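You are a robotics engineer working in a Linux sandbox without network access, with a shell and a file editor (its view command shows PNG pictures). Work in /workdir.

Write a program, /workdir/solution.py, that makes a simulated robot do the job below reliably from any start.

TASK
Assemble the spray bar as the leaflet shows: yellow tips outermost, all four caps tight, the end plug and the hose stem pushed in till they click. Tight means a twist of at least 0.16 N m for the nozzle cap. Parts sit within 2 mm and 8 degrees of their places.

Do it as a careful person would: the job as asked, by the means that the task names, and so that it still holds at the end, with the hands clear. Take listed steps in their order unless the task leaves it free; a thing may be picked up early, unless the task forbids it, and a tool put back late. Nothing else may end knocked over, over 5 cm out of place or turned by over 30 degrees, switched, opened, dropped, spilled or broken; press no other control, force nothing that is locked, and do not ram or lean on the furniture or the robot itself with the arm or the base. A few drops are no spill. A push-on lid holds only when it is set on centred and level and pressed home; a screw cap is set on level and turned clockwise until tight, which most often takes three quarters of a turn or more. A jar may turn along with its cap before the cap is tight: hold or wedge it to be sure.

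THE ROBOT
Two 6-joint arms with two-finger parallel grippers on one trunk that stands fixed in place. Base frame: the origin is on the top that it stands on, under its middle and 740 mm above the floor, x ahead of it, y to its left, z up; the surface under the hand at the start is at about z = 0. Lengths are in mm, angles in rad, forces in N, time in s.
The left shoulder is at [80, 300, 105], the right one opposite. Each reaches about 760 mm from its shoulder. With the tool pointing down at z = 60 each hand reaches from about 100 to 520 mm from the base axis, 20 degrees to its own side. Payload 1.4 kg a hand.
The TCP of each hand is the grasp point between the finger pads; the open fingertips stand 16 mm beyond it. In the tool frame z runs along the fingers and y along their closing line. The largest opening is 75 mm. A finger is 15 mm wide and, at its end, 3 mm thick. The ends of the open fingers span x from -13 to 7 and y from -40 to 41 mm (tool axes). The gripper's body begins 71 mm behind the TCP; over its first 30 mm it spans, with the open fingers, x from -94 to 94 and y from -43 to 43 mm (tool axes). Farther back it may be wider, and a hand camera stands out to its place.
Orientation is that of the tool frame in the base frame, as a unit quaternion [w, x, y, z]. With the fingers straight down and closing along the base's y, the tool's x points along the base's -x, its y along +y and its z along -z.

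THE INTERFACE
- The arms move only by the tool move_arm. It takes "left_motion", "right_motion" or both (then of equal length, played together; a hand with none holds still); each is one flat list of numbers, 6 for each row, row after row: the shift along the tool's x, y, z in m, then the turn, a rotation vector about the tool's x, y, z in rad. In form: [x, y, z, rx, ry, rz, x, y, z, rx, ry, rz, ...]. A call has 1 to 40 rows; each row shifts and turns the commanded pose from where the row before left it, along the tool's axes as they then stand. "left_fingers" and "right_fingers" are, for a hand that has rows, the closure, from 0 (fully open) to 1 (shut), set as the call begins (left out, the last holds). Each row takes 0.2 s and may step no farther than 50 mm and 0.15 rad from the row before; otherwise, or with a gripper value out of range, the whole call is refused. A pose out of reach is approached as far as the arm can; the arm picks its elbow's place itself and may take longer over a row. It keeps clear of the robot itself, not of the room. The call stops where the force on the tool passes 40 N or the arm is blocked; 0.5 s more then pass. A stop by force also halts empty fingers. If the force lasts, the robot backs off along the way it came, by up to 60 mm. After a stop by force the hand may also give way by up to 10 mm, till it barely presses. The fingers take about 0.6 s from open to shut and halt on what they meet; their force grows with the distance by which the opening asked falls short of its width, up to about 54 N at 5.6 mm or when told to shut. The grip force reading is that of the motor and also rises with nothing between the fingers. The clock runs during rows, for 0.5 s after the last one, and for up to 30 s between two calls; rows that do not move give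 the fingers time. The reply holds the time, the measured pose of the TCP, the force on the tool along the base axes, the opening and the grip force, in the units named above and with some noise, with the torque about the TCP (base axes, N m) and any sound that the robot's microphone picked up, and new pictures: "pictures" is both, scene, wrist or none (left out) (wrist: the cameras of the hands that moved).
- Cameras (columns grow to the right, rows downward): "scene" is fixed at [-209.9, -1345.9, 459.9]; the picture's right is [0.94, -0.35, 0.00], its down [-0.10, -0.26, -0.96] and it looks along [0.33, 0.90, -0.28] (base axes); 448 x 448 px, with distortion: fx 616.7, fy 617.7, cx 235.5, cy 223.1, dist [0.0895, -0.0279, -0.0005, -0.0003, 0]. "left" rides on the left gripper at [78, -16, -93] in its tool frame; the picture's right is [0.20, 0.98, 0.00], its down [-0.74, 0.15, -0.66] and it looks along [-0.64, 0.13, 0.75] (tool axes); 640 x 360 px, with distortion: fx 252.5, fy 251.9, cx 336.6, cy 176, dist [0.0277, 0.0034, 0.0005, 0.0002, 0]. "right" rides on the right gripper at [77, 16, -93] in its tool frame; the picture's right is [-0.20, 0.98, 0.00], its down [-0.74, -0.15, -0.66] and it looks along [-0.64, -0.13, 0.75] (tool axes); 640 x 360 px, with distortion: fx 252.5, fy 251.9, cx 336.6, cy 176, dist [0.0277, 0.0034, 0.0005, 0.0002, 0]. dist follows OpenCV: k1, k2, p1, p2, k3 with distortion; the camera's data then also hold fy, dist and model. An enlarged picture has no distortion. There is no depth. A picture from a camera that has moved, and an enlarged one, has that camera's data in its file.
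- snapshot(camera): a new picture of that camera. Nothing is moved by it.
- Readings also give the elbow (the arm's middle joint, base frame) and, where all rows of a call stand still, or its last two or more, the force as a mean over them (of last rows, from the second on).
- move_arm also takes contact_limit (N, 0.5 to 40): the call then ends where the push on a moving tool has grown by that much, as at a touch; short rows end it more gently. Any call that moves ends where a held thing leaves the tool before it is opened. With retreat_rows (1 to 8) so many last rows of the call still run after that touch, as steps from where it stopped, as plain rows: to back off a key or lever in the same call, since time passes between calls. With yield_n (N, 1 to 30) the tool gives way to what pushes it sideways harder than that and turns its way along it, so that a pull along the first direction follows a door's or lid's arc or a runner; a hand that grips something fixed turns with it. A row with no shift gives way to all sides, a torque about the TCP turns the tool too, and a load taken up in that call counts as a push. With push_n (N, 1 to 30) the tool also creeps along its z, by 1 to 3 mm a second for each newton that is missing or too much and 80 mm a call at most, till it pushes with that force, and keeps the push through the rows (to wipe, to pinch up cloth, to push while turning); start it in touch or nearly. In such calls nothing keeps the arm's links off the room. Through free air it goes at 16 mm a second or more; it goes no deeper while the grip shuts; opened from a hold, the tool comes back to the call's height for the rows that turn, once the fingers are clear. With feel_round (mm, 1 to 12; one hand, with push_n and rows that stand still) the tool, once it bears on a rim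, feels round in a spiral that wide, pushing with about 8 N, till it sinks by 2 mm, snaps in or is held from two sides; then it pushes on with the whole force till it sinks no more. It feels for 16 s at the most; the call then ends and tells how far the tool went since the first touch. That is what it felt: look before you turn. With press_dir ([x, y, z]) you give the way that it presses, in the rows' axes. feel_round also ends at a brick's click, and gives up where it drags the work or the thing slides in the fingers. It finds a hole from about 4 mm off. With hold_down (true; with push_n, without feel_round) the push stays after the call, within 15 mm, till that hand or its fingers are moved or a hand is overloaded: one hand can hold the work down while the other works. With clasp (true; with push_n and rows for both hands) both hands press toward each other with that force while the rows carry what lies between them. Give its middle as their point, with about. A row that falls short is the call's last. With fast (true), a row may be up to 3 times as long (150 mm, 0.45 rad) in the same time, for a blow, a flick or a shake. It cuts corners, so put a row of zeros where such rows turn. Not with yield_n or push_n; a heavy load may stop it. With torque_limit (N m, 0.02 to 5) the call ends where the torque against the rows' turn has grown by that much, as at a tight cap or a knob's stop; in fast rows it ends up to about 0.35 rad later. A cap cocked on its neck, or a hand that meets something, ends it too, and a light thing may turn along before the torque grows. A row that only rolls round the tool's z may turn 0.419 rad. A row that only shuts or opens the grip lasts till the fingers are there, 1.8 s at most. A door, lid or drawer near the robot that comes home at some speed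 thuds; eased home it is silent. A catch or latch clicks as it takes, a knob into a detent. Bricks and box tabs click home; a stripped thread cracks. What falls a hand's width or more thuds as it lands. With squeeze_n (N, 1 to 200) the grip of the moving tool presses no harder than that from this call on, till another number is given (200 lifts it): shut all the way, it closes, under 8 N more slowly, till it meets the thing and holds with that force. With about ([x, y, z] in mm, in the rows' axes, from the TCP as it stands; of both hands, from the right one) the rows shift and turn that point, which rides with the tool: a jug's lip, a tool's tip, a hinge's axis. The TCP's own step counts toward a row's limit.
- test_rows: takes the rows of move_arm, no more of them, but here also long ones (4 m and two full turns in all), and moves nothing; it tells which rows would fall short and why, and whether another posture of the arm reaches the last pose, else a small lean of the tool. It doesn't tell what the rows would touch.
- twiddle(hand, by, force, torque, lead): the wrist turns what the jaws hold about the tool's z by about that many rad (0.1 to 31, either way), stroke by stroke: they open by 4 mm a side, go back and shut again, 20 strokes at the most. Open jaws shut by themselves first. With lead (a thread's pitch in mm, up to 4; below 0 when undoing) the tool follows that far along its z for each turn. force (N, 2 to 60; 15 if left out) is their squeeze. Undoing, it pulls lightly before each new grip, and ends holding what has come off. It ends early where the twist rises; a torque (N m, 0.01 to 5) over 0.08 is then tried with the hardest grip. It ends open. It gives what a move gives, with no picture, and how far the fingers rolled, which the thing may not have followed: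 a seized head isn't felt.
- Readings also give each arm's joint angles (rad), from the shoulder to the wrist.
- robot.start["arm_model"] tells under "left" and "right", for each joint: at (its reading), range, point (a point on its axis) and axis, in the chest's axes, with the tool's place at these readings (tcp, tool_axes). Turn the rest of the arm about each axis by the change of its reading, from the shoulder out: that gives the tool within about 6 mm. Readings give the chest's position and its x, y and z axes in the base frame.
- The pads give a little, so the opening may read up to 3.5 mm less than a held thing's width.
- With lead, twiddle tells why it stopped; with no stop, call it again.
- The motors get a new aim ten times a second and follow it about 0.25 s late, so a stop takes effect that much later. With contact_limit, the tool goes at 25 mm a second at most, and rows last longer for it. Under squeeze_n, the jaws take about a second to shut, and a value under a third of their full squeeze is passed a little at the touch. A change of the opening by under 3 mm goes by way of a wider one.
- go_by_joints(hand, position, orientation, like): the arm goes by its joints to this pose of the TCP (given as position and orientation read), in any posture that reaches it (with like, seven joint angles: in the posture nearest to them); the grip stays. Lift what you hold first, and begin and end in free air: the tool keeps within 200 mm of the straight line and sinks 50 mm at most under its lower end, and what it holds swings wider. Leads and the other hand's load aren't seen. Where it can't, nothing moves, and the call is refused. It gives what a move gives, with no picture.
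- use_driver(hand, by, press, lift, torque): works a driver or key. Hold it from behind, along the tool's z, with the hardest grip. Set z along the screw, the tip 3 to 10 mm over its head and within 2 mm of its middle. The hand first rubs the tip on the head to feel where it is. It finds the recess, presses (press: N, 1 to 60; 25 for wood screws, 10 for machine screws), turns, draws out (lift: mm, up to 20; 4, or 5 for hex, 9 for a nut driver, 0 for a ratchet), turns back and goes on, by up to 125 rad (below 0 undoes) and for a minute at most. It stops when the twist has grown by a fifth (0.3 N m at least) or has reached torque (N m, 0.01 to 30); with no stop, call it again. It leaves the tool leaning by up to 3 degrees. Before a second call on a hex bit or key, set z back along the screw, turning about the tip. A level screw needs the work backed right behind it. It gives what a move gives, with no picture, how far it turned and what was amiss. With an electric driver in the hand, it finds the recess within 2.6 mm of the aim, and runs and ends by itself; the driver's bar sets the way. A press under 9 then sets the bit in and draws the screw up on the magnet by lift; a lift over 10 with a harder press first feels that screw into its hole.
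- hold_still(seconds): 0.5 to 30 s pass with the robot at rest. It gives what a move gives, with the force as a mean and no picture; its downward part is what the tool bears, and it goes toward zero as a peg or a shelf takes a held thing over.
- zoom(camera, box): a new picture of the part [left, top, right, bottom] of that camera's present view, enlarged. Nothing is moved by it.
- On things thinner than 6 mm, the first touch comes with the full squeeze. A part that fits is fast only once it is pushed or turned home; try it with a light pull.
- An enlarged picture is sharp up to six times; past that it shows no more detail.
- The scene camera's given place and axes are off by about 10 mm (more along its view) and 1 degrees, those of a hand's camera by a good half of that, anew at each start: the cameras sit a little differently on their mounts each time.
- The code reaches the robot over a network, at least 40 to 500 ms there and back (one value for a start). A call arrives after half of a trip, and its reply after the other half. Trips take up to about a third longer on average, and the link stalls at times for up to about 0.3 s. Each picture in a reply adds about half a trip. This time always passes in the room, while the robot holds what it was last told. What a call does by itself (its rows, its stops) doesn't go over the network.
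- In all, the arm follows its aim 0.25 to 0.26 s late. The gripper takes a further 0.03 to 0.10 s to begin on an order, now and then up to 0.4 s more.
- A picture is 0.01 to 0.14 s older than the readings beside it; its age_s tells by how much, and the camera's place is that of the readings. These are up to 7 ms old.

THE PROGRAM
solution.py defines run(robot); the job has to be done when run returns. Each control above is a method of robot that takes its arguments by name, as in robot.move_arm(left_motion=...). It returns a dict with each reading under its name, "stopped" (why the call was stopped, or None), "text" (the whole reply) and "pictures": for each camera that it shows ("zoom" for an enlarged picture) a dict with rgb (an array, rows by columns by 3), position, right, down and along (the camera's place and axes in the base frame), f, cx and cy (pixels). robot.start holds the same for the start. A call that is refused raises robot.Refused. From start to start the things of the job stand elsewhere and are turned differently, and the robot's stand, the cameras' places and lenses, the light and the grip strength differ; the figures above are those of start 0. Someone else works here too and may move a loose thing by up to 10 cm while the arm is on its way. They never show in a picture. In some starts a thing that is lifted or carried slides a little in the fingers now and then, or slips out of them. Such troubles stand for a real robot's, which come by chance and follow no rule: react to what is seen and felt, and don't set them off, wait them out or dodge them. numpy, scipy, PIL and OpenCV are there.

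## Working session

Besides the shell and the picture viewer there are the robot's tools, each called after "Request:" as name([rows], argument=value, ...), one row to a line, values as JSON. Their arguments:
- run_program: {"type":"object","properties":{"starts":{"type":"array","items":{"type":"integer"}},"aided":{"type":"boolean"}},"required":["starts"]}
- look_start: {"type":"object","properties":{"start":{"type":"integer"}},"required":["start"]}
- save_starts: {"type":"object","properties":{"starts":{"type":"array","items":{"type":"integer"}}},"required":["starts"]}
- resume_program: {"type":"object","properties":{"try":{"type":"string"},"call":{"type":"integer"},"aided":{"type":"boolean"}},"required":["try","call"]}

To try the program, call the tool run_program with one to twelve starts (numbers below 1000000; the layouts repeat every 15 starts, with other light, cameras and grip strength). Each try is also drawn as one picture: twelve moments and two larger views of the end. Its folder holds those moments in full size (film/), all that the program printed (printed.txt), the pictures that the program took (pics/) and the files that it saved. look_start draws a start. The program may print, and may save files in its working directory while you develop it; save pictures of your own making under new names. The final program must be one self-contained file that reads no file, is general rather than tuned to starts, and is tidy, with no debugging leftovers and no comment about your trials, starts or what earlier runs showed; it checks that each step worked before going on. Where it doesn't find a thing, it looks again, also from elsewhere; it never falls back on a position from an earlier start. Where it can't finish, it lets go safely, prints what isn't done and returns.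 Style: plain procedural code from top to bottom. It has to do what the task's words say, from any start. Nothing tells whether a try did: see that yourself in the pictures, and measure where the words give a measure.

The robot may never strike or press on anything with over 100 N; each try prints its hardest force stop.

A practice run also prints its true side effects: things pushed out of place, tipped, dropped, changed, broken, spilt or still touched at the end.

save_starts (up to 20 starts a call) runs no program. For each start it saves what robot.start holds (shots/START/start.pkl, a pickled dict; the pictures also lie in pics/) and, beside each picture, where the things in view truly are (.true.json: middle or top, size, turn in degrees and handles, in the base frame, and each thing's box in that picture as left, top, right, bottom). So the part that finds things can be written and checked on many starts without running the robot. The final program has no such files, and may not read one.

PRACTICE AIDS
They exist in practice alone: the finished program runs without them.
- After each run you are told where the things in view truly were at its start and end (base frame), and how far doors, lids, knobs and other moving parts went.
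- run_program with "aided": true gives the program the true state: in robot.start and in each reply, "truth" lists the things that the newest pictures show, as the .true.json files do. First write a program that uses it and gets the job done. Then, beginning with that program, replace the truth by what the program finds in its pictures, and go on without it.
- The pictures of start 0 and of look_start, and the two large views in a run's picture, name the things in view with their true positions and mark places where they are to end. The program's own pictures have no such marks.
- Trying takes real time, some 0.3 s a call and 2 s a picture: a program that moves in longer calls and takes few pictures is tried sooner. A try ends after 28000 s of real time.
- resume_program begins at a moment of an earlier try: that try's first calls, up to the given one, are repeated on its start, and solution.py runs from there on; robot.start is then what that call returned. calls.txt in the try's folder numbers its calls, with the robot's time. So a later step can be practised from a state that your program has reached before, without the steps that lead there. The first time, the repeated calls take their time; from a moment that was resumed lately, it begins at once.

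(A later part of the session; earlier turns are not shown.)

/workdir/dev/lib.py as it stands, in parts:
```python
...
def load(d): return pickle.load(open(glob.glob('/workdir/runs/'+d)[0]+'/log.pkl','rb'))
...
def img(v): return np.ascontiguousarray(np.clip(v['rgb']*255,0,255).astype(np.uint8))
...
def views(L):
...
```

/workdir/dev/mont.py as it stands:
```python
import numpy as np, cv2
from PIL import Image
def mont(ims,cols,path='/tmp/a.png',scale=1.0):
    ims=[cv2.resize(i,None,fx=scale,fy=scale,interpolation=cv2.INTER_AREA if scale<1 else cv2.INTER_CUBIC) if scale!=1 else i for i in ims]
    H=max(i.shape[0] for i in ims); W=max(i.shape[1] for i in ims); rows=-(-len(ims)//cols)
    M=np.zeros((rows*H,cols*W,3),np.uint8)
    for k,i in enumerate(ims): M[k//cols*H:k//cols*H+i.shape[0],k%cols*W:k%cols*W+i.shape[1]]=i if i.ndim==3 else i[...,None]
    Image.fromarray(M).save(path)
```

```bash
cd /workdir && cat src/30_pictures.py src/35_spots.py src/40_calibration.py
```

```text
# ---------------------------------------------------------------- pictures

def white_of(rgb):
    """The colour of the grey table top, which fills most of a wrist picture."""
    pixels = rgb.reshape(-1, 3)[::11].astype(np.float32)
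    bright = pixels.mean(1)
    grey = (bright > np.percentile(bright, 45)) & (np.ptp(pixels, axis=1) < 0.25 * bright)
    return np.median(pixels[grey if grey.sum() > 100 else slice(None)], 0)


def project(view, points):
    d = (np.asarray(points, float) - view['place']) @ view['axes']
    x = d[..., :2] / np.maximum(d[..., 2:], 1.)
    r2 = np.minimum((x * x).sum(-1, keepdims=True), 6.)
    k = view['dist']
    tangential = 2 * x * (x @ [k[3], k[2]])[..., None] + r2 * [k[3], k[2]]
    return (x * (1 + k[0] * r2 + k[1] * r2 * r2) + tangential) * view['f'] + view['centre']


def sight(view, pixel):
    """The direction, in the camera's axes and with z = 1, that a pixel looks in."""
    k = np.array([[view['f'][0], 0, view['centre'][0]], [0, view['f'][1], view['centre'][1]], [0, 0, 1]])
    return np.r_[cv2.undistortPoints(np.array(pixel, float).reshape(1, 1, 2), k, view['dist']).ravel(), 1.]


def on_level(view, pixel, z):
    ray = view['axes'] @ sight(view, pixel)
    return view['place'] + ray * (z - view['place'][2]) / min(ray[2], -1e-3)


def sample(image, pixels):
    return ndimage.map_coordinates(image, [pixels[..., 1], pixels[..., 0]], order=1, mode='nearest')


def in_picture(view, pixels, border=2):
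    rows, columns = view['rgb'].shape[:2]
    return np.all((pixels > border) & (pixels < [columns - 1 - border, rows - 1 - border]), -1)


TINT = {'green': (-.5, 1, -.5), 'red': (1, -.5, -.5), 'yellow': (.5, .5, -1), 'brass': (1, 0, -1),
        'orange': (1, 0, -1), 'blue': (-1, 0, 1), 'black': (-.33, -.34, -.33)}


def tint(view, colour):
    """An image that is high where that colour is and flat over greys."""
    if colour not in view['cache']:
        view['cache'][colour] = cv2.GaussianBlur(view['rgb'] @ np.float32(TINT[colour]), (0, 0), 0.7)
    return view['cache'][colour]


def inside_hull(hull, pixels, margin):
    edge = np.roll(hull, -1, 0) - hull
    normal = np.c_[edge[:, 1], -edge[:, 0]] / np.maximum(np.linalg.norm(edge, axis=1, keepdims=True), 1e-9)
    return (pixels @ normal.T - (hull * normal).sum(1)).max(1) < margin


def hull_of(view, points):
    pixels = project(view, points)
    order = cv2.convexHull(pixels.astype(np.float32), returnPoints=False).ravel()
    return order, pixels[order]


def outline(view, shape, position, axes, hiding=(), spacing=None):
    """Points along the silhouette of a shape (in its own frame) and their outward normals in the picture."""
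    hulls = [hull_of(view, piece @ axes.T + position) for piece in shape]
    covers = [hull_of(view, piece)[1] for piece in hiding]
    spacing = spacing or max(1.5, np.ptp(np.vstack([h for _, h in hulls]), axis=0).max() / 35)
    points, normals = [], []
    for i, (piece, (order, hull)) in enumerate(zip(shape, hulls)):
        edge = np.roll(hull, -1, 0) - hull
        length = np.maximum(np.linalg.norm(edge, axis=1), 1e-9)
        ends = np.cumsum(length)
        along = np.arange(spacing / 2, ends[-1], spacing)
        k = np.searchsorted(ends, along)
        share = ((along - ends[k] + length[k]) / length[k])[:, None]
        point = piece[order][k] * (1 - share) + np.roll(piece[order], -1, 0)[k] * share
        pixel = hull[k] + edge[k] * share
        keep = in_picture(view, pixel)
        for j, (_, other) in enumerate(hulls):
            if j != i:
                keep &= ~inside_hull(other, pixel, 0.5 * spacing)
        for cover in covers:
            keep &= ~inside_hull(cover, pixel, view['f'][0] / 130)
        points.append(point[keep])
        normals.append((np.c_[edge[:, 1], -edge[:, 0]] / length[:, None])[k][keep])
    return np.vstack(points), np.vstack(normals)


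def find_edges(image, pixels, normals, reach):
    """Along each normal, the offset of the steepest fall of the image, and that fall."""
    step = max(0.5, reach / 20)
    offsets = np.arange(-reach - step, reach + 1.5 * step, step)
    profile = sample(image, pixels[:, None] + normals[:, None] * offsets[:, None])
    fall = ndimage.gaussian_filter1d(profile, max(0.6, 0.6 / step), axis=1, order=1, mode='nearest') / -step
    weighted = fall * np.exp(-0.5 * (offsets / reach) ** 2)
    k = weighted[:, 1:-1].argmax(1) + 1
    rows = np.arange(len(k))
    a, b, c = fall[rows, k - 1], fall[rows, k], fall[rows, k + 1]
    fine = np.clip(0.5 * (a - c) / np.minimum(a - 2 * b + c, -1e-9), -0.5, 0.5)
    return offsets[k] + fine * step, b


def fit_shape(view, layers, position, axes, shift_sd, turn_sd, reach=3., hiding=(), prior=None):
    """Move a pose until its outlines lie on the picture's edges.

    layers holds (shape, colour) pairs. shift_sd (base axes) and turn_sd (the part's axes) tell how far the
    pose may stray from prior. Returns the pose, the share of the outline that lies on an edge, the length
    of outline seen (mm) and the information matrix of the position."""
    start, start_axes = prior or (position, axes)
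    position, axes = np.array(position, float), np.array(axes, float)
    scale = view['f'][0] / max((position - view['place']) @ view['axes'][:, 2], 30.)
    weight = 1 / np.r_[np.broadcast_to(shift_sd, 3), np.broadcast_to(turn_sd, 3)] ** 2
    noise = max(0.25, 0.08 * scale)
    result = dict(position=position, axes=axes, match=0., seen=0., info=np.zeros((3, 3)))
    for shrink in (1., 0.7, 0.45, 0.3, 0.2, 0.15):
        span = max(reach * shrink * scale, 0.7 * scale, 2.)
        points, normals, offsets, falls = [], [], [], []
        for shape, colour in layers:
            point, normal = outline(view, shape, position, axes, hiding)
            if len(point):
                offset, fall = find_edges(tint(view, colour), project(view, point @ axes.T + position), normal, span)
                points.append(point), normals.append(normal), offsets.append(offset)
                falls.append(np.clip(fall / max(np.percentile(fall, 70), 0.004) * 3, 0, 1) ** 2 * (fall > 0.002))
        if sum(map(len, points)) < 8:
            return result
        points, normals, offsets, falls = map(np.concatenate, (points, normals, offsets, falls))
        pixels = project(view, points @ axes.T + position)
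        moved = [points @ axes.T + position + 0.01 * e for e in np.eye(3)]
        moved += [points @ (axes @ turn(1e-3 * e)).T + position for e in np.eye(3)]
        slope = np.stack([((project(view, m) - pixels) * normals).sum(1) for m in moved], 1) / ([0.01] * 3 + [1e-3] * 3)
        strayed = np.r_[position - start, turn_vector(start_axes.T @ axes)]
        change, tolerance = np.zeros(6), max(span / 3, 2.5 * noise)
        for _ in range(4):
            miss = offsets - slope @ change
            trust = falls / (1 + (miss / tolerance) ** 2) ** 2 / noise ** 2 * min(1., 30 / len(miss))
            info = slope.T @ (slope * trust[:, None])
            change = np.linalg.solve(info + np.diag(weight), slope.T @ (trust * offsets) - weight * strayed)
            tolerance = max(0.6 * tolerance, 2.5 * noise)
        position, axes = position + change[:3], axes @ turn(change[3:])
    good = (np.abs(offsets - slope @ change) < max(0.8, 0.3 * scale)) & (falls > 0.3)
    steps = np.linalg.norm(np.diff(pixels, axis=0), axis=1)
    turning = info[:3, 3:] @ np.linalg.solve(info[3:, 3:] + np.diag(weight[3:]), info[3:, :3])
    return dict(position=position, axes=axes, match=float(good.mean()), seen=good.sum() * np.median(steps) / scale,
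                info=info[:3, :3] - turning, miss=float(np.sqrt(np.mean((offsets - slope @ change)[good] ** 2)) / scale) if good.any() else 9.)


def colour_masks(view):
    if 'masks' not in view['cache']:
        hue, full, bright = cv2.split(cv2.cvtColor(cv2.GaussianBlur(view['rgb'], (0, 0), 0.6), cv2.COLOR_RGB2HSV))
        lit = bright > 0.1
        view['cache']['masks'] = {
            'green': lit & (hue > 100) & (hue < 170) & (full > 0.3),
            'red': lit & ((hue > 340) | (hue < 10)) & (full > 0.45),
            'orange': lit & (hue >= 10) & (hue < 26) & (full > 0.55),
            'gold': (bright > 0.2) & (hue >= 26) & (hue < 62) & (full > 0.4),
            'blue': lit & (hue > 205) & (hue < 240) & (full > 0.5)}
        view['cache']['hue'], view['cache']['full'] = hue, full
    return view['cache']['masks']


def colour_blobs(view):
    """Patches of the parts' colours: colour, middle (pixels), area (pixels), outline, whether wholly in view."""
    found = []
    for colour, mask in colour_masks(view).items():
        for contour in cv2.findContours(mask.astype(np.uint8), cv2.RETR_EXTERNAL, cv2.CHAIN_APPROX_NONE)[0]:
            if len(contour) < 12:
                continue
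            left, top, wide, high = cv2.boundingRect(contour)
            window = (slice(top, top + high), slice(left, left + wide))
            filled = np.zeros((high, wide), np.uint8)
            cv2.drawContours(filled, [contour], -1, 1, -1, offset=(-left, -top))
            own = (filled > 0) & mask[window]
            hue, full = np.median(view['cache']['hue'][window][own]), np.percentile(view['cache']['full'][window][own], 70)
            name = colour if colour != 'gold' else 'yellow' if (hue - 41) / 5 + (full - 0.7) / 0.12 > 0 else 'brass'
            rows, columns = np.nonzero(filled)
            found.append(dict(colour=name, pixel=np.array([columns.mean() + left, rows.mean() + top]), area=len(rows), hue=hue, full=full,
                              contour=contour[:, 0].astype(float), whole=bool(in_picture(view, contour[:, 0], 0).all())))
    return found


def blob_size(view, blob, z):
    """The square root of a blob's area in mm, were it at height z."""
    ray = sight(view, blob['pixel'])
    return np.sqrt(blob['area']) * norm(on_level(view, blob['pixel'], z) - view['place']) / view['f'][0] / norm(ray) ** 1.5


# ---------------------------------------------------------------- calibration
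# The readings come from the motors. Per arm, these numbers turn them into the true pose of the hand:
# joint offsets (6), sag per N m of gravity (5), shift of the arm (3), its tilt (2), shift and turn of the
# camera on its mount (3 + 3), error of the focal length (1).

CAMERA_PLACE = {'left': np.array([77.8, -16., -94.2]), 'right': np.array([76.7, 16., -91.4])}
ERROR_SD = np.r_[[0.04] * 6, 0.002, 0.002, 0.01, 0.01, 0.01, [12.] * 3, [0.005] * 2, [4.] * 3, [0.01] * 3, 0.01]
SAG, SHIFT, TILT, MOUNT, MOUNT_TURN, FOCAL = slice(6, 11), slice(11, 14), slice(14, 16), slice(16, 19), slice(19, 22), 22


def camera_axes(hand):
    s = SIDE[hand]
    given = np.array([[0.203 * s, 0.979, 0.], [-0.7385, 0.153 * s, -0.657], [-0.643, 0.1335 * s, 0.754]])
    return Rotation.from_matrix(given.T).as_matrix()


def joint_lines(hand, q):
    """A point on each joint's axis, the axes, and the torque that gravity puts on each joint (N m)."""
    shoulder, elbow, wrist, neck, _, axes = arm_chain(hand, q)
    across = rot_z(q[0])[:, 1]
    points = np.array([arm_foot(hand), shoulder, elbow, wrist, neck, neck])
    lines = np.array([UP, across, across, across, rot_z(q[0]) @ rot_y(q[1] + q[2] + q[3])[:, 0], axes[:, 2]])
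    weights = np.array([12., 10., 4., 4., 8.])
    centres = np.array([(shoulder + elbow) / 2, (elbow + wrist) / 2, wrist, neck, neck + axes @ [10., 0., 60.]])
    torque = [lines[j] @ np.cross(weights[k:] @ (centres[k:] - points[j]), -UP) / 1000
              for j, k in enumerate((0, 0, 1, 3, 4, 4))]
    return points, lines, np.array(torque)


def true_hand(hand, errors, q):
    """The true pose of the hand at the read joint angles q."""
    position, axes = forward(hand, q + errors[:6] + np.r_[0, errors[SAG]] * joint_lines(hand, q)[2])
    tilt = turn(np.r_[errors[TILT], 0])
    return arm_foot(hand) + tilt @ (position - arm_foot(hand)) + errors[SHIFT], tilt @ axes


def true_camera(hand, errors, q):
    position, axes = true_hand(hand, errors, q)
    return position + axes @ (CAMERA_PLACE[hand] + errors[MOUNT]), axes @ turn(errors[MOUNT_TURN]) @ camera_axes(hand)


def camera_slopes(hand, q):
    """How the camera shifts and turns (two 3 x n matrices) with each of the arm's errors."""
    points, lines, torque = joint_lines(hand, q)
    position, axes = forward(hand, q)
    place = position + axes @ CAMERA_PLACE[hand]
    shift, spin = np.zeros((3, len(ERROR_SD))), np.zeros((3, len(ERROR_SD)))
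    shift[:, :6], spin[:, :6] = np.cross(lines, place - points).T, lines.T
    shift[:, SAG], spin[:, SAG] = shift[:, 1:6] * torque[1:], spin[:, 1:6] * torque[1:]
    shift[:, SHIFT] = np.eye(3)
    shift[:, TILT], spin[:, TILT] = np.cross(np.eye(3)[:2], place - arm_foot(hand)).T, np.eye(3)[:, :2]
    shift[:, MOUNT], spin[:, MOUNT_TURN] = axes, axes
    return shift, spin
```

```bash
cd /workdir && cat dev/lib.py dev/base.py dev/an1.py dev/an2.py solution.py
```

```text
import glob,pickle,sys,time
sys.path.insert(0,'/workdir/dev')
for f in sorted(glob.glob('/workdir/src/*.py')): exec(compile(open(f).read(),f,'exec'))
from mont import mont
np.set_printoptions(precision=2, suppress=True, linewidth=170)
def load(d): return pickle.load(open(glob.glob('/workdir/runs/'+d)[0]+'/log.pkl','rb'))
def rawview(p,white=None):
    rgb=p['rgb']; white=white_of(rgb) if white is None else white
    return dict(rgb=rgb.astype(np.float32)*np.float32(0.6/white),white=white,place=np.array(p['position'],float),axes=Rotation.from_matrix(np.array([p['right'],p['down'],p['along']],float).T).as_matrix(),
        f=np.array([p['f'],p.get('fy',p['f'])],float),centre=np.array([p['cx'],p['cy']],float),dist=np.array(p.get('dist',np.zeros(5)),float),cache={})
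def img(v): return np.ascontiguousarray(np.clip(v['rgb']*255,0,255).astype(np.uint8))
def draw(im,v,shape,p,R,col=(255,0,255),hiding=(),k=1):
    pts,_=outline(v,shape,p,R,hiding)
    for u in project(v,pts@R.T+p): cv2.circle(im,tuple(np.round(((u+.5)*k-.5)*8).astype(int)),8,col,-1,cv2.LINE_AA,3)
    return im
def frame(axis,spin=0.):
    z=unit(axis); x=np.cross([0,1.,0],z) if abs(z[2])>0.9 else np.cross(UP,z); x=unit(x)
    return np.c_[x,np.cross(z,x),z]@rot_z(spin)
def views(L):
    out=[]; wh={}
    for i,(n,k,r) in enumerate(L):
        for c,p in r.get('pictures',{}).items():
            h=k['camera'] if c=='zoom' else c
            if h=='scene': continue
            v=rawview(p,wh.get(h) if c=='zoom' else None); wh[h]=v['white']
            R=v['axes']@camera_axes(h).T; v['qcam']=inverse(h,v['place']-R@CAMERA_PLACE[h],R,-0.05)
            if c!='zoom': v['qtool']=inverse(h,*read_pose(r,h),-0.05)
            v.update(hand=h,i=i,zoom=c=='zoom',truth=r.get('truth'),p=p); out.append(v)
    return out
def truths(L):
    T={}
    for n,k,r in L:
        for t in r.get('truth',[]): T[tuple(t['centre'])]=t
    return list(T.values())
import pickle, time
import numpy as np
import cv2
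from scipy.spatial.transform import Rotation as Rot
np.set_printoptions(precision=2, suppress=True, linewidth=160)

def rv(v): return Rot.from_rotvec(v).as_matrix()
def vr(R): return Rot.from_matrix(R).as_rotvec()
def q2R(q): return Rot.from_quat([q[1],q[2],q[3],q[0]]).as_matrix()
def R2q(R):
    x,y,z,w=Rot.from_matrix(R).as_quat(); return [float(w),float(x),float(y),float(z)]
DOWN=np.diag([-1.,1.,-1.])
def tool(yaw,pitch=0.):
    return rv([0,0,yaw])@rv([0,-pitch,0])@DOWN
def pose(r,h): return np.array(r[h+'_position'],float), q2R(r[h+'_orientation'])
def rows_between(p0,R0,p1,R1,step=40.,turn=0.12):
    w=vr(R0.T@R1); n=max(1,int(np.ceil(np.linalg.norm(p1-p0)/step)),int(np.ceil(np.linalg.norm(w)/turn)))
    out=[];R=R0
    for i in range(n):
        out+=list(R.T@(p1-p0)/n/1000)+list(w/n); R=R@rv(w/n)
    return [float(x) for x in out]
class Log:
    def __init__(s,robot): s.r=robot; s.log=[('start',{},robot.start)]; s.start=robot.start; s.Refused=robot.Refused
    def __getattr__(s,n):
        f=getattr(s.r,n)
        def g(**k):
            r=f(**k); s.log.append((n,k,r)); return r
        return g
    def save(s): pickle.dump(s.log,open('log.pkl','wb'))


SIDE={'left':1,'right':-1}
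QLO=np.array([-2.583,-1.536,0.035,-1.536,0.035,-2.059]); QHI=np.array([2.583,2.059,3.054,1.536,3.107,2.059])
def Rx(a): c,s=np.cos(a),np.sin(a); return np.array([[1,0,0],[0,c,-s],[0,s,c]])
def Ry(a): c,s=np.cos(a),np.sin(a); return np.array([[c,0,s],[0,1,0],[-s,0,c]])
def Rz(a): c,s=np.cos(a),np.sin(a); return np.array([[c,-s,0],[s,c,0],[0,0,1]])
def fk(h,q):
    A=Rz(q[0]); t=q[1]+q[2]+q[3]
    w=np.array([20.,0,0])+Ry(q[1])@[0,0,264.07]+Ry(q[1]+q[2])@[-60,0,245.]+Ry(t)@[0,0,74.]
    R=A@Ry(t)@Rx(q[4]-np.pi/2)@Rz(q[5])
    return np.array([60,300.*SIDE[h],105])+A@w+R@[44,0,166.3],R
def ik(h,p,R):
    w=p-R@[44,0,166.3]-[60,300.*SIDE[h],105]
    q0=np.arctan2(w[1],w[0]); M=Rz(-q0)@R
    t=np.arctan2(M[0,2],M[2,2])%(2*np.pi); b=-np.arcsin(np.clip(M[1,2],-1,1)); c=np.arctan2(M[1,0],M[1,1])
    r=np.hypot(w[0],w[1])-20-74*np.sin(t); z=w[2]-74*np.cos(t)
    l1,l2=264.07,np.hypot(60,245); k=(r*r+z*z-l1*l1-l2*l2)/(2*l1*l2)
    if abs(k)>1: return None
    e=np.arccos(k); q1=np.arctan2(r,z)-np.arctan2(l2*np.sin(e),l1+l2*k); q2=e+np.arctan2(60,245)
    q=np.array([q0,q1,q2,t-q1-q2,b+np.pi/2,c])
    return q if np.all(q>QLO) and np.all(q<QHI) else None
def joints(r,h):
    q=np.array(r[h+'_joint angles'])[[0,1,3,4,5,6]]
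    if h=='left': q=np.array([-q[0],q[1],q[2],q[3],np.pi-q[4],-q[5]])
    return q
def rows_path(poses):
    out=[]
    for (p0,R0),(p1,R1) in zip(poses[:-1],poses[1:]):
        out+=list(R0.T@(p1-p0)/1000)+list(vr(R0.T@R1))
    return [float(x) for x in out]
def jpath(h,q0,q1,n=None):
    m=n or 1
    while True:
        P=[fk(h,q0+(q1-q0)*i/m) for i in range(m+1)]
        r=np.array(rows_path(P)).reshape(-1,6)
        if n or (np.linalg.norm(r[:,:3],axis=1).max()<0.045 and np.linalg.norm(r[:,3:],axis=1).max()<0.14): return P
        m+=1
CAMT={'left':(np.array([78,-16,-93.]),np.array([[0.20,0.98,0],[-0.74,0.15,-0.66],[-0.64,0.13,0.75]])),'right':(np.array([77,16,-93.]),np.array([[-0.20,0.98,0],[-0.74,-0.15,-0.66],[-0.64,-0.13,0.75]]))}
def mirror(q): return np.array([-q[0],q[1],q[2],q[3],np.pi-q[4],-q[5]])
def pix(p,X):
    C=np.array([p['right'],p['down'],p['along']],float); d=C@(np.array(X,float)-p['position']); x=d[:2]/d[2]; k=p.get('dist',[0,0]); r2=x@x
    return x*(1+k[0]*r2+k[1]*r2*r2)*p['f']+[p['cx'],p['cy']]
exec(open('/workdir/dev/lib.py').read())
D={}
for s in range(15):
    L=load(f'00[78]_start{s}'); V=views(L); O=[]
    for v in V:
        if v['zoom']: continue
        for b in colour_blobs(v):
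            if b['whole']: O.append(dict(hand=v['hand'],i=v['i'],qcam=v['qcam'],qtool=v['qtool'],colour=b['colour'],ray=sight(v,b['pixel']),size=blob_size(v,b,15),X=on_level(v,b['pixel'],15),hue=b['hue'],full=b['full'],pixel=b['pixel']))
    D[s]=(O,truths(L))
pickle.dump(D,open('/tmp/obs.pkl','wb'))
exec(open('/workdir/dev/lib.py').read())
D=pickle.load(open('/tmp/obs.pkl','rb'))
NAME={'green':'tip filter','red':'spray tip','yellow':'spray tip','orange':'end plug','blue':'hose stem'}
def fit(s,h,src,sd):
    O,T=D[s]; O=[o for o in O if o['hand']==h and o['colour'] in NAME and o[src] is not None and 12<o['size']<(21 if NAME[o['colour']][0] in 'ts' else 33)]
    e=np.zeros(23); S={o['i']:camera_slopes(h,o[src]) for o in O}; Q={o['i']:o[src] for o in O}
    for tol in (30,20,12,8,5,3,2,2,1.5,1.5,1.5):
        H=np.diag(1/sd**2); g=-e/sd**2; R=[]; C={i:true_camera(h,e,q) for i,q in Q.items()}
        for o in O:
            c,A=C[o['i']]; X=np.array([np.array(t['centre'])+[0,0,11.5*(t['name']=='tip filter')] for t in T if t['name']==NAME[o['colour']] and t['tilt'] in (0,90)])
            d=(X-c)@A; u=d[:,:2]/d[:,2:]*(1+e[22]); r=(o['ray'][:2]-u)*d[:,2:]; j=np.linalg.norm(r,axis=1).argmin(); r=r[j]; d=d[j]
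            if d[2]<0 or norm(r)>3*tol: continue
            P=np.array([[1,0,-d[0]/d[2]],[0,1,-d[1]/d[2]]])@A.T; sh,sp=S[o['i']]
            J=P@(-sh-np.cross(sp.T,X[j]-c).T); J[:,22]=d[:2]
            sg=np.hypot(0.5,0.0015*d[2])*(1 if NAME[o['colour']][0] in 'ts' else 2.5); w=1/(1+(norm(r)/tol)**2)**2/sg**2
            H+=w*J.T@J; g+=w*J.T@r; R.append((norm(r),d[2],sg,NAME[o['colour']][0] in 'ts'))
        e=e+np.linalg.solve(H,g)
    R=np.array(R); return e,R,np.sqrt(np.diag(np.linalg.inv(H)))
if __name__=='__main__':
  for src in ('qcam','qtool'):
    E=[];RR=[];SS=[]
    for s in range(15):
        for h in SIDE:
            e,R,sg=fit(s,h,src,ERROR_SD); E.append(e); RR.append(R); SS.append(sg)
            if src=='qtool' and s<7: print(s,h[0],len(R),'%.2f'%np.median(R[R[:,3]>0,0]),np.degrees(e[:6]).round(1),np.degrees(e[SAG]).round(2),e[SHIFT].round(0),np.degrees(e[TILT]).round(1),e[MOUNT].round(0),np.degrees(e[MOUNT_TURN]).round(1),e[22].round(3))
    R=np.vstack(RR); R=R[R[:,3]>0]; print(src,np.median(R[:,0]),np.median(R[R[:,1]<230,0]),len(R))
    k=np.r_[[57.3]*11,1,1,1,57.3,57.3,1,1,1,57.3,57.3,57.3,100]; E=np.array(E)*k
    print('meanL',E[::2].mean(0));print('meanR',E[1::2].mean(0)); print('sdL',E[::2].std(0));print('sdR',E[1::2].std(0)); print('post',np.median(SS,0)*k)
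import pickle, time
import numpy as np
import cv2
from scipy.spatial.transform import Rotation as Rot
np.set_printoptions(precision=2, suppress=True, linewidth=160)

def rv(v): return Rot.from_rotvec(v).as_matrix()
def vr(R): return Rot.from_matrix(R).as_rotvec()
def q2R(q): return Rot.from_quat([q[1],q[2],q[3],q[0]]).as_matrix()
def R2q(R):
    x,y,z,w=Rot.from_matrix(R).as_quat(); return [float(w),float(x),float(y),float(z)]
DOWN=np.diag([-1.,1.,-1.])
def tool(yaw,pitch=0.):
    return rv([0,0,yaw])@rv([0,-pitch,0])@DOWN
def pose(r,h): return np.array(r[h+'_position'],float), q2R(r[h+'_orientation'])
def rows_between(p0,R0,p1,R1,step=40.,turn=0.12):
    w=vr(R0.T@R1); n=max(1,int(np.ceil(np.linalg.norm(p1-p0)/step)),int(np.ceil(np.linalg.norm(w)/turn)))
    out=[];R=R0
    for i in range(n):
        out+=list(R.T@(p1-p0)/n/1000)+list(w/n); R=R@rv(w/n)
    return [float(x) for x in out]
class Log:
    def __init__(s,robot): s.r=robot; s.log=[('start',{},robot.start)]; s.start=robot.start; s.Refused=robot.Refused
    def __getattr__(s,n):
        f=getattr(s.r,n)
        def g(**k):
            r=f(**k); s.log.append((n,k,r)); return r
        return g
    def save(s): pickle.dump(s.log,open('log.pkl','wb'))


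SIDE={'left':1,'right':-1}
QLO=np.array([-2.583,-1.536,0.035,-1.536,0.035,-2.059]); QHI=np.array([2.583,2.059,3.054,1.536,3.107,2.059])
def Rx(a): c,s=np.cos(a),np.sin(a); return np.array([[1,0,0],[0,c,-s],[0,s,c]])
def Ry(a): c,s=np.cos(a),np.sin(a); return np.array([[c,0,s],[0,1,0],[-s,0,c]])
def Rz(a): c,s=np.cos(a),np.sin(a); return np.array([[c,-s,0],[s,c,0],[0,0,1]])
def fk(h,q):
    A=Rz(q[0]); t=q[1]+q[2]+q[3]
    w=np.array([20.,0,0])+Ry(q[1])@[0,0,264.07]+Ry(q[1]+q[2])@[-60,0,245.]+Ry(t)@[0,0,74.]
    R=A@Ry(t)@Rx(q[4]-np.pi/2)@Rz(q[5])
    return np.array([60,300.*SIDE[h],105])+A@w+R@[44,0,166.3],R
def ik(h,p,R):
    w=p-R@[44,0,166.3]-[60,300.*SIDE[h],105]
    q0=np.arctan2(w[1],w[0]); M=Rz(-q0)@R
    t=np.arctan2(M[0,2],M[2,2])%(2*np.pi); b=-np.arcsin(np.clip(M[1,2],-1,1)); c=np.arctan2(M[1,0],M[1,1])
    r=np.hypot(w[0],w[1])-20-74*np.sin(t); z=w[2]-74*np.cos(t)
    l1,l2=264.07,np.hypot(60,245); k=(r*r+z*z-l1*l1-l2*l2)/(2*l1*l2)
    if abs(k)>1: return None
    e=np.arccos(k); q1=np.arctan2(r,z)-np.arctan2(l2*np.sin(e),l1+l2*k); q2=e+np.arctan2(60,245)
    q=np.array([q0,q1,q2,t-q1-q2,b+np.pi/2,c])
    return q if np.all(q>QLO) and np.all(q<QHI) else None
def joints(r,h):
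    q=np.array(r[h+'_joint angles'])[[0,1,3,4,5,6]]
    if h=='left': q=np.array([-q[0],q[1],q[2],q[3],np.pi-q[4],-q[5]])
    return q
def rows_path(poses):
    out=[]
    for (p0,R0),(p1,R1) in zip(poses[:-1],poses[1:]):
        out+=list(R0.T@(p1-p0)/1000)+list(vr(R0.T@R1))
    return [float(x) for x in out]
def jpath(h,q0,q1,n=None):
    m=n or 1
    while True:
        P=[fk(h,q0+(q1-q0)*i/m) for i in range(m+1)]
        r=np.array(rows_path(P)).reshape(-1,6)
        if n or (np.linalg.norm(r[:,:3],axis=1).max()<0.045 and np.linalg.norm(r[:,3:],axis=1).max()<0.14): return P
        m+=1
CAMT={'left':(np.array([78,-16,-93.]),np.array([[0.20,0.98,0],[-0.74,0.15,-0.66],[-0.64,0.13,0.75]])),'right':(np.array([77,16,-93.]),np.array([[-0.20,0.98,0],[-0.74,-0.15,-0.66],[-0.64,-0.13,0.75]]))}
def mirror(q): return np.array([-q[0],q[1],q[2],q[3],np.pi-q[4],-q[5]])
def pix(p,X):
    C=np.array([p['right'],p['down'],p['along']],float); d=C@(np.array(X,float)-p['position']); x=d[:2]/d[2]; k=p.get('dist',[0,0]); r2=x@x
    return x*(1+k[0]*r2+k[1]*r2*r2)*p['f']+[p['cx'],p['cy']]
def camR(p): return np.array([p['right'],p['down'],p['along']],float).T
def undist(p,uv):
    K=np.array([[p['f'],0,p['cx']],[0,p.get('fy',p['f']),p['cy']],[0,0,1.]])
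    return cv2.undistortPoints(np.array(uv,float).reshape(-1,1,2),K,np.array(p.get('dist',np.zeros(5)),float)).reshape(-1,2)
def balanced(rgb):
    f=rgb.astype(np.float32); g=f.reshape(-1,3)[::7]; m=g.mean(1); s=(g.max(1)-g.min(1))/(m+1)
    k=(m>np.percentile(m,45))&(s<0.25)
    w=np.median(g[k],0); return f/w*0.6
def masks(rgb):
    b=balanced(rgb); hsv=cv2.cvtColor(b,cv2.COLOR_RGB2HSV); H,S,V=cv2.split(hsv)
    return {'green':(H>100)&(H<170)&(S>0.35)&(V>0.12),'red':((H>340)|(H<10))&(S>0.5)&(V>0.15),'yellow':(H>41)&(H<60)&(S>0.6)&(V>0.2),
            'brass':(H>26)&(H<42)&(S>0.35)&(V>0.2),'orange':(H>=10)&(H<=26)&(S>0.6)&(V>0.2),'blue':(H>200)&(H<240)&(S>0.5)&(V>0.15)}
def blobs(m,amin=12):
    n,l,st,c=cv2.connectedComponentsWithStats(m.astype(np.uint8))
    out=[]
    for i in range(1,n):
        if st[i,4]>=amin:
            pts=np.argwhere(l==i)[:,::-1].astype(np.int32); h=cv2.convexHull(pts); M=cv2.moments(h)
            if M['m00']>0: out.append((np.array([M['m10'],M['m01']])/M['m00'],M['m00'],st[i]))
    return out
def grav(q):
    t=q[1]+q[2]+q[3]; s=np.array([20.,0,0]); e=s+Ry(q[1])@[0,0,264.07]; w=e+Ry(q[1]+q[2])@[-60,0,245.]; v=w+Ry(t)@[0,0,74.]
    R=Ry(t)@Rx(q[4]-np.pi/2)@Rz(q[5]); g=v+R@[10,0,60]
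    M=[(1.2,(s+e)/2),(1.0,(e+w)/2),(0.4,w),(0.4,v),(0.8,g)]
    tau=np.zeros(6)
    for j,(pt,ax,k) in enumerate([(s,[0,1,0],0),(e,[0,1,0],1),(w,[0,1,0],3),(v,Ry(t)[:,0],4),(v,R[:,2],4)]):
        tau[j+1]=sum(np.cross(c-pt,[0,0,-9.81*m])@ax for m,c in M[k:])/1000
    return tau
H=np.pi/2
SURVEY=np.array([(-1.5,-0.1,1.6,1.48,H-0.6,1.7),(-0.95,-0.1,1.6,1.48,H-0.6,1.7),(-0.4,-0.1,1.6,1.48,H-0.6,1.7),(0.1,-0.1,1.6,1.48,H-0.6,1.7),(0.55,-0.1,1.6,1.48,H-0.6,1.7),(0.95,-0.35,1.9,1.48,H-0.45,1.5),
   (0.9,-0.35,1.95,1.45,H,0.5),(0.6,0.1,1.6,1.35,H,0),(0.5,0.35,1.35,1.25,H+0.2,-0.8),(0.9,0.1,1.6,1.3,H+0.6,-1.7),(0.4,0.1,1.6,1.3,H+0.6,-1.7),(-0.2,-0.3,1.9,1.45,H+0.55,-1.6),(-0.7,-0.3,1.9,1.45,H+0.55,-1.6),(-0.3,0.0,1.6,1.4,H,0)])
def run(robot):
    robot=Log(robot)
    try: main(robot)
    finally: robot.save()
def main(robot):
    Q={h:joints(robot.start,h) for h in SIDE}
    def go(goal,pic='wrist',**kw):
        n=max(len(jpath(h,Q[h],goal[h]))-1 for h in goal)
        k={h+'_motion':rows_path(jpath(h,Q[h],goal[h],n))+[0.]*18 for h in goal}
        r=robot.move_arm(pictures=pic,**k,**kw)
        for h in goal:
            Q[h]=goal[h]; e=np.linalg.norm(pose(r,h)[0]-fk(h,Q[h])[0])
            if e>5: print(h,'off',e,Q[h])
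        if r['stopped']: print(r['stopped'])
        return r
    up=np.array([0,0.2,1.35,1.45,H,0])
    go({'left':up,'right':up},'none')
    for i in range(14):
        go({'right':SURVEY[i],'left':mirror(SURVEY[(i+7)%14])})
        if i in (1,11): robot.zoom(camera='right',box=[240,100,440,212])
        if i in (4,8): robot.zoom(camera='left',box=[240,100,440,212])
    park=np.array([-0.7,-0.3,1.7,1.45,H,0])
    go({'right':park,'left':mirror(park)},'none')
    T={}
    for n,k,r in robot.log:
        for t in r.get('truth',[]): T[tuple(t['centre'])]=t['name']
    rng=np.random.default_rng(1)
    for h in SIDE:
        n=0
        for c,name in T.items():
            if name not in ('tip filter','spray tip','nozzle cap','end plug','hose stem') or n>=3: continue
            d=np.array(c[:2])-[60,300*SIDE[h]]
            if not 190<np.linalg.norm(d)<400 or c[0]>270 or c[0]<100: continue
            yaw=np.arctan2(d[1],d[0])+rng.uniform(-1,1)
            a=ik(h,np.array([c[0],c[1],140.]),tool(yaw,0.2)); b=ik(h,np.array([c[0],c[1],70.]),tool(yaw,0.0))
            if a is None or b is None: continue
            go({h:a},'none'); go({h:b}); robot.zoom(camera=h,box=[240,30,440,142]); go({h:a},'none'); n+=1
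        go({h:park if h=='right' else mirror(park)},'none')
```

View /workdir/start0/pics/000_scene.png

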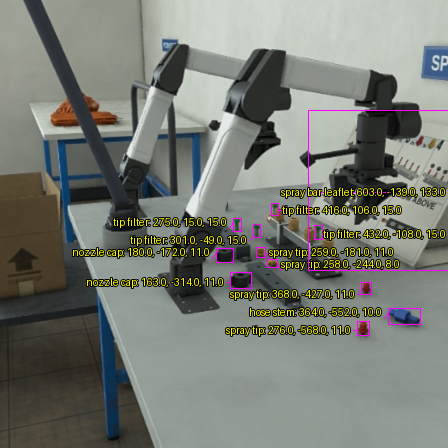

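```bash
cd /workdir && ls runs/007_start3 runs/007_start3/pics | head -70; cat shots/3/pics/000_scene.true.json | head -60; cat dev/mont.py; cat > /tmp/a.py <<'E'
exec(open('/workdir/dev/lib.py').read())
L=load('007_start3'); V=[v for v in views(L) if not v['zoom'] and v['hand']=='right'][:16]
mont([img(v) for v in V],4,'/tmp/m.png',0.75)
E
python /tmp/a.py
```

```text
runs/007_start3:
calls.txt
film
film.png
log.pkl
pics
printed.txt
solution.py

runs/007_start3/pics:
000_left.json
000_left.png
000_right.json
000_right.png
000_scene.json
000_scene.png
002_left.json
002_left.png
002_right.json
002_right.png
004_left.json
004_left.png
004_right.json
004_right.png
005_zoom.json
005_zoom.png
006_left.json
006_left.png
006_right.json
006_right.png
008_left.json
008_left.png
008_right.json
008_right.png
009_left.json
009_left.png
009_right.json
009_right.png
010_zoom.json
010_zoom.png
012_left.json
012_left.png
012_right.json
012_right.png
013_left.json
013_left.png
013_right.json
013_right.png
015_left.json
015_left.png
015_right.json
015_right.png
017_left.json
017_left.png
017_right.json
017_right.png
018_zoom.json
018_zoom.png
019_left.json
019_left.png
019_right.json
019_right.png
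021_left.json
021_left.png
021_right.json
021_right.png
022_left.json
022_left.png
022_right.json
022_right.png
{"time_s": 0.0, "things": [{"name": "tip filter", "centre": [307.0, 187.0, 15.0], "size": [18.0, 17.0, 30.0], "yaw": -111.0, "tilt": 0, "foot_top_z": [0.0, 30.0], "box": [153, 148, 163, 159]}, {"name": "spray tip", "centre": [155.0, 0.0, 11.0], "size": [18.0, 18.0, 21.0], "yaw": 143.0, "tilt": 0, "foot_top_z": [0.0, 21.0], "box": [208, 250, 217, 258]}, {"name": "tip filter", "centre": [366.0, 112.0, 15.0], "size": [18.0, 17.0, 30.0], "yaw": -59.0, "tilt": 0, "foot_top_z": [0.0, 30.0], "box": [198, 136, 207, 146]}, {"name": "tip filter", "centre": [434.0, -47.0, 15.0], "size": [18.0, 17.0, 30.0], "yaw": -170.0, "tilt": 0, "foot_top_z": [0.0, 30.0], "box": [281, 135, 289, 146]}, {"name": "spray tip", "centre": [417.0, -137.0, 11.0], "size": [18.0, 18.0, 21.0], "yaw": -57.0, "tilt": 0, "foot_top_z": [0.0, 21.0], "box": [317, 161, 325, 169]}, {"name": "tip filter", "centre": [7.0, 184.0, 15.0], "size": [18.0, 17.0, 30.0], "yaw": 146.0, "tilt": 0, "foot_top_z": [0.0, 30.0], "box": [91, 281, 101, 290]}, {"name": "spray tip", "centre": [150.0, -393.0, 11.0], "size": [18.0, 18.0, 21.0], "yaw": 140.0, "tilt": 0, "foot_top_z": [0.0, 21.0], "box": [392, 329, 402, 338]}, {"name": "nozzle cap", "centre": [399.0, 166.0, 11.0], "size": [42.0, 30.0, 22.0], "yaw": 71.0, "tilt": 0, "foot_top_z": [0.0, 22.0], "box": [178, 112, 194, 129]}, {"name": "nozzle cap", "centre": [149.0, 138.0, 11.0], "size": [42.0, 30.0, 22.0], "yaw": 148.0, "tilt": 0, "foot_top_z": [0.0, 22.0], "box": [139, 222, 159, 239]}, {"name": "nozzle cap", "centre": [423.0, -244.0, 11.0], "size": [42.0, 30.0, 22.0], "yaw": -74.0, "tilt": 0, "foot_top_z": [0.0, 22.0], "box": [359, 173, 382, 190]}, {"name": "nozzle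 cap", "centre": [282.0, -52.0, 11.0], "size": [42.0, 30.0, 22.0], "yaw": -47.0, "tilt": 0, "foot_top_z": [0.0, 22.0], "box": [250, 199, 270, 216]}, {"name": "end plug", "centre": [305.0, 105.0, 10.0], "size": [20.0, 23.0, 33.0], "yaw": -119.0, "tilt": 90, "foot_top_z": [0.0, 20.0], "box": [185, 162, 202, 175]}, {"name": "hose stem", "centre": [323.0, -269.0, 10.0], "size": [20.0, 23.0, 51.0], "yaw": 178.0, "tilt": 90, "foot_top_z": [0.0, 20.0], "box": [353, 223, 379, 236]}, {"name": "spray bar leaflet", "centre": [589.0, -100.0, 133.0], "size": [420.0, 193.0, 265.0], "yaw": -90.0, "tilt": 0, "foot_top_z": [0.0, 265.0], "box": [227, -18, 476, 160]}]}import numpy as np, cv2
from PIL import Image
def mont(ims,cols,path='/tmp/a.png',scale=1.0):
    ims=[cv2.resize(i,None,fx=scale,fy=scale,interpolation=cv2.INTER_AREA if scale<1 else cv2.INTER_CUBIC) if scale!=1 else i for i in ims]
    H=max(i.shape[0] for i in ims); W=max(i.shape[1] for i in ims); rows=-(-len(ims)//cols)
    M=np.zeros((rows*H,cols*W,3),np.uint8)
    for k,i in enumerate(ims): M[k//cols*H:k//cols*H+i.shape[0],k%cols*W:k%cols*W+i.shape[1]]=i if i.ndim==3 else i[...,None]
    Image.fromarray(M).save(path)
```

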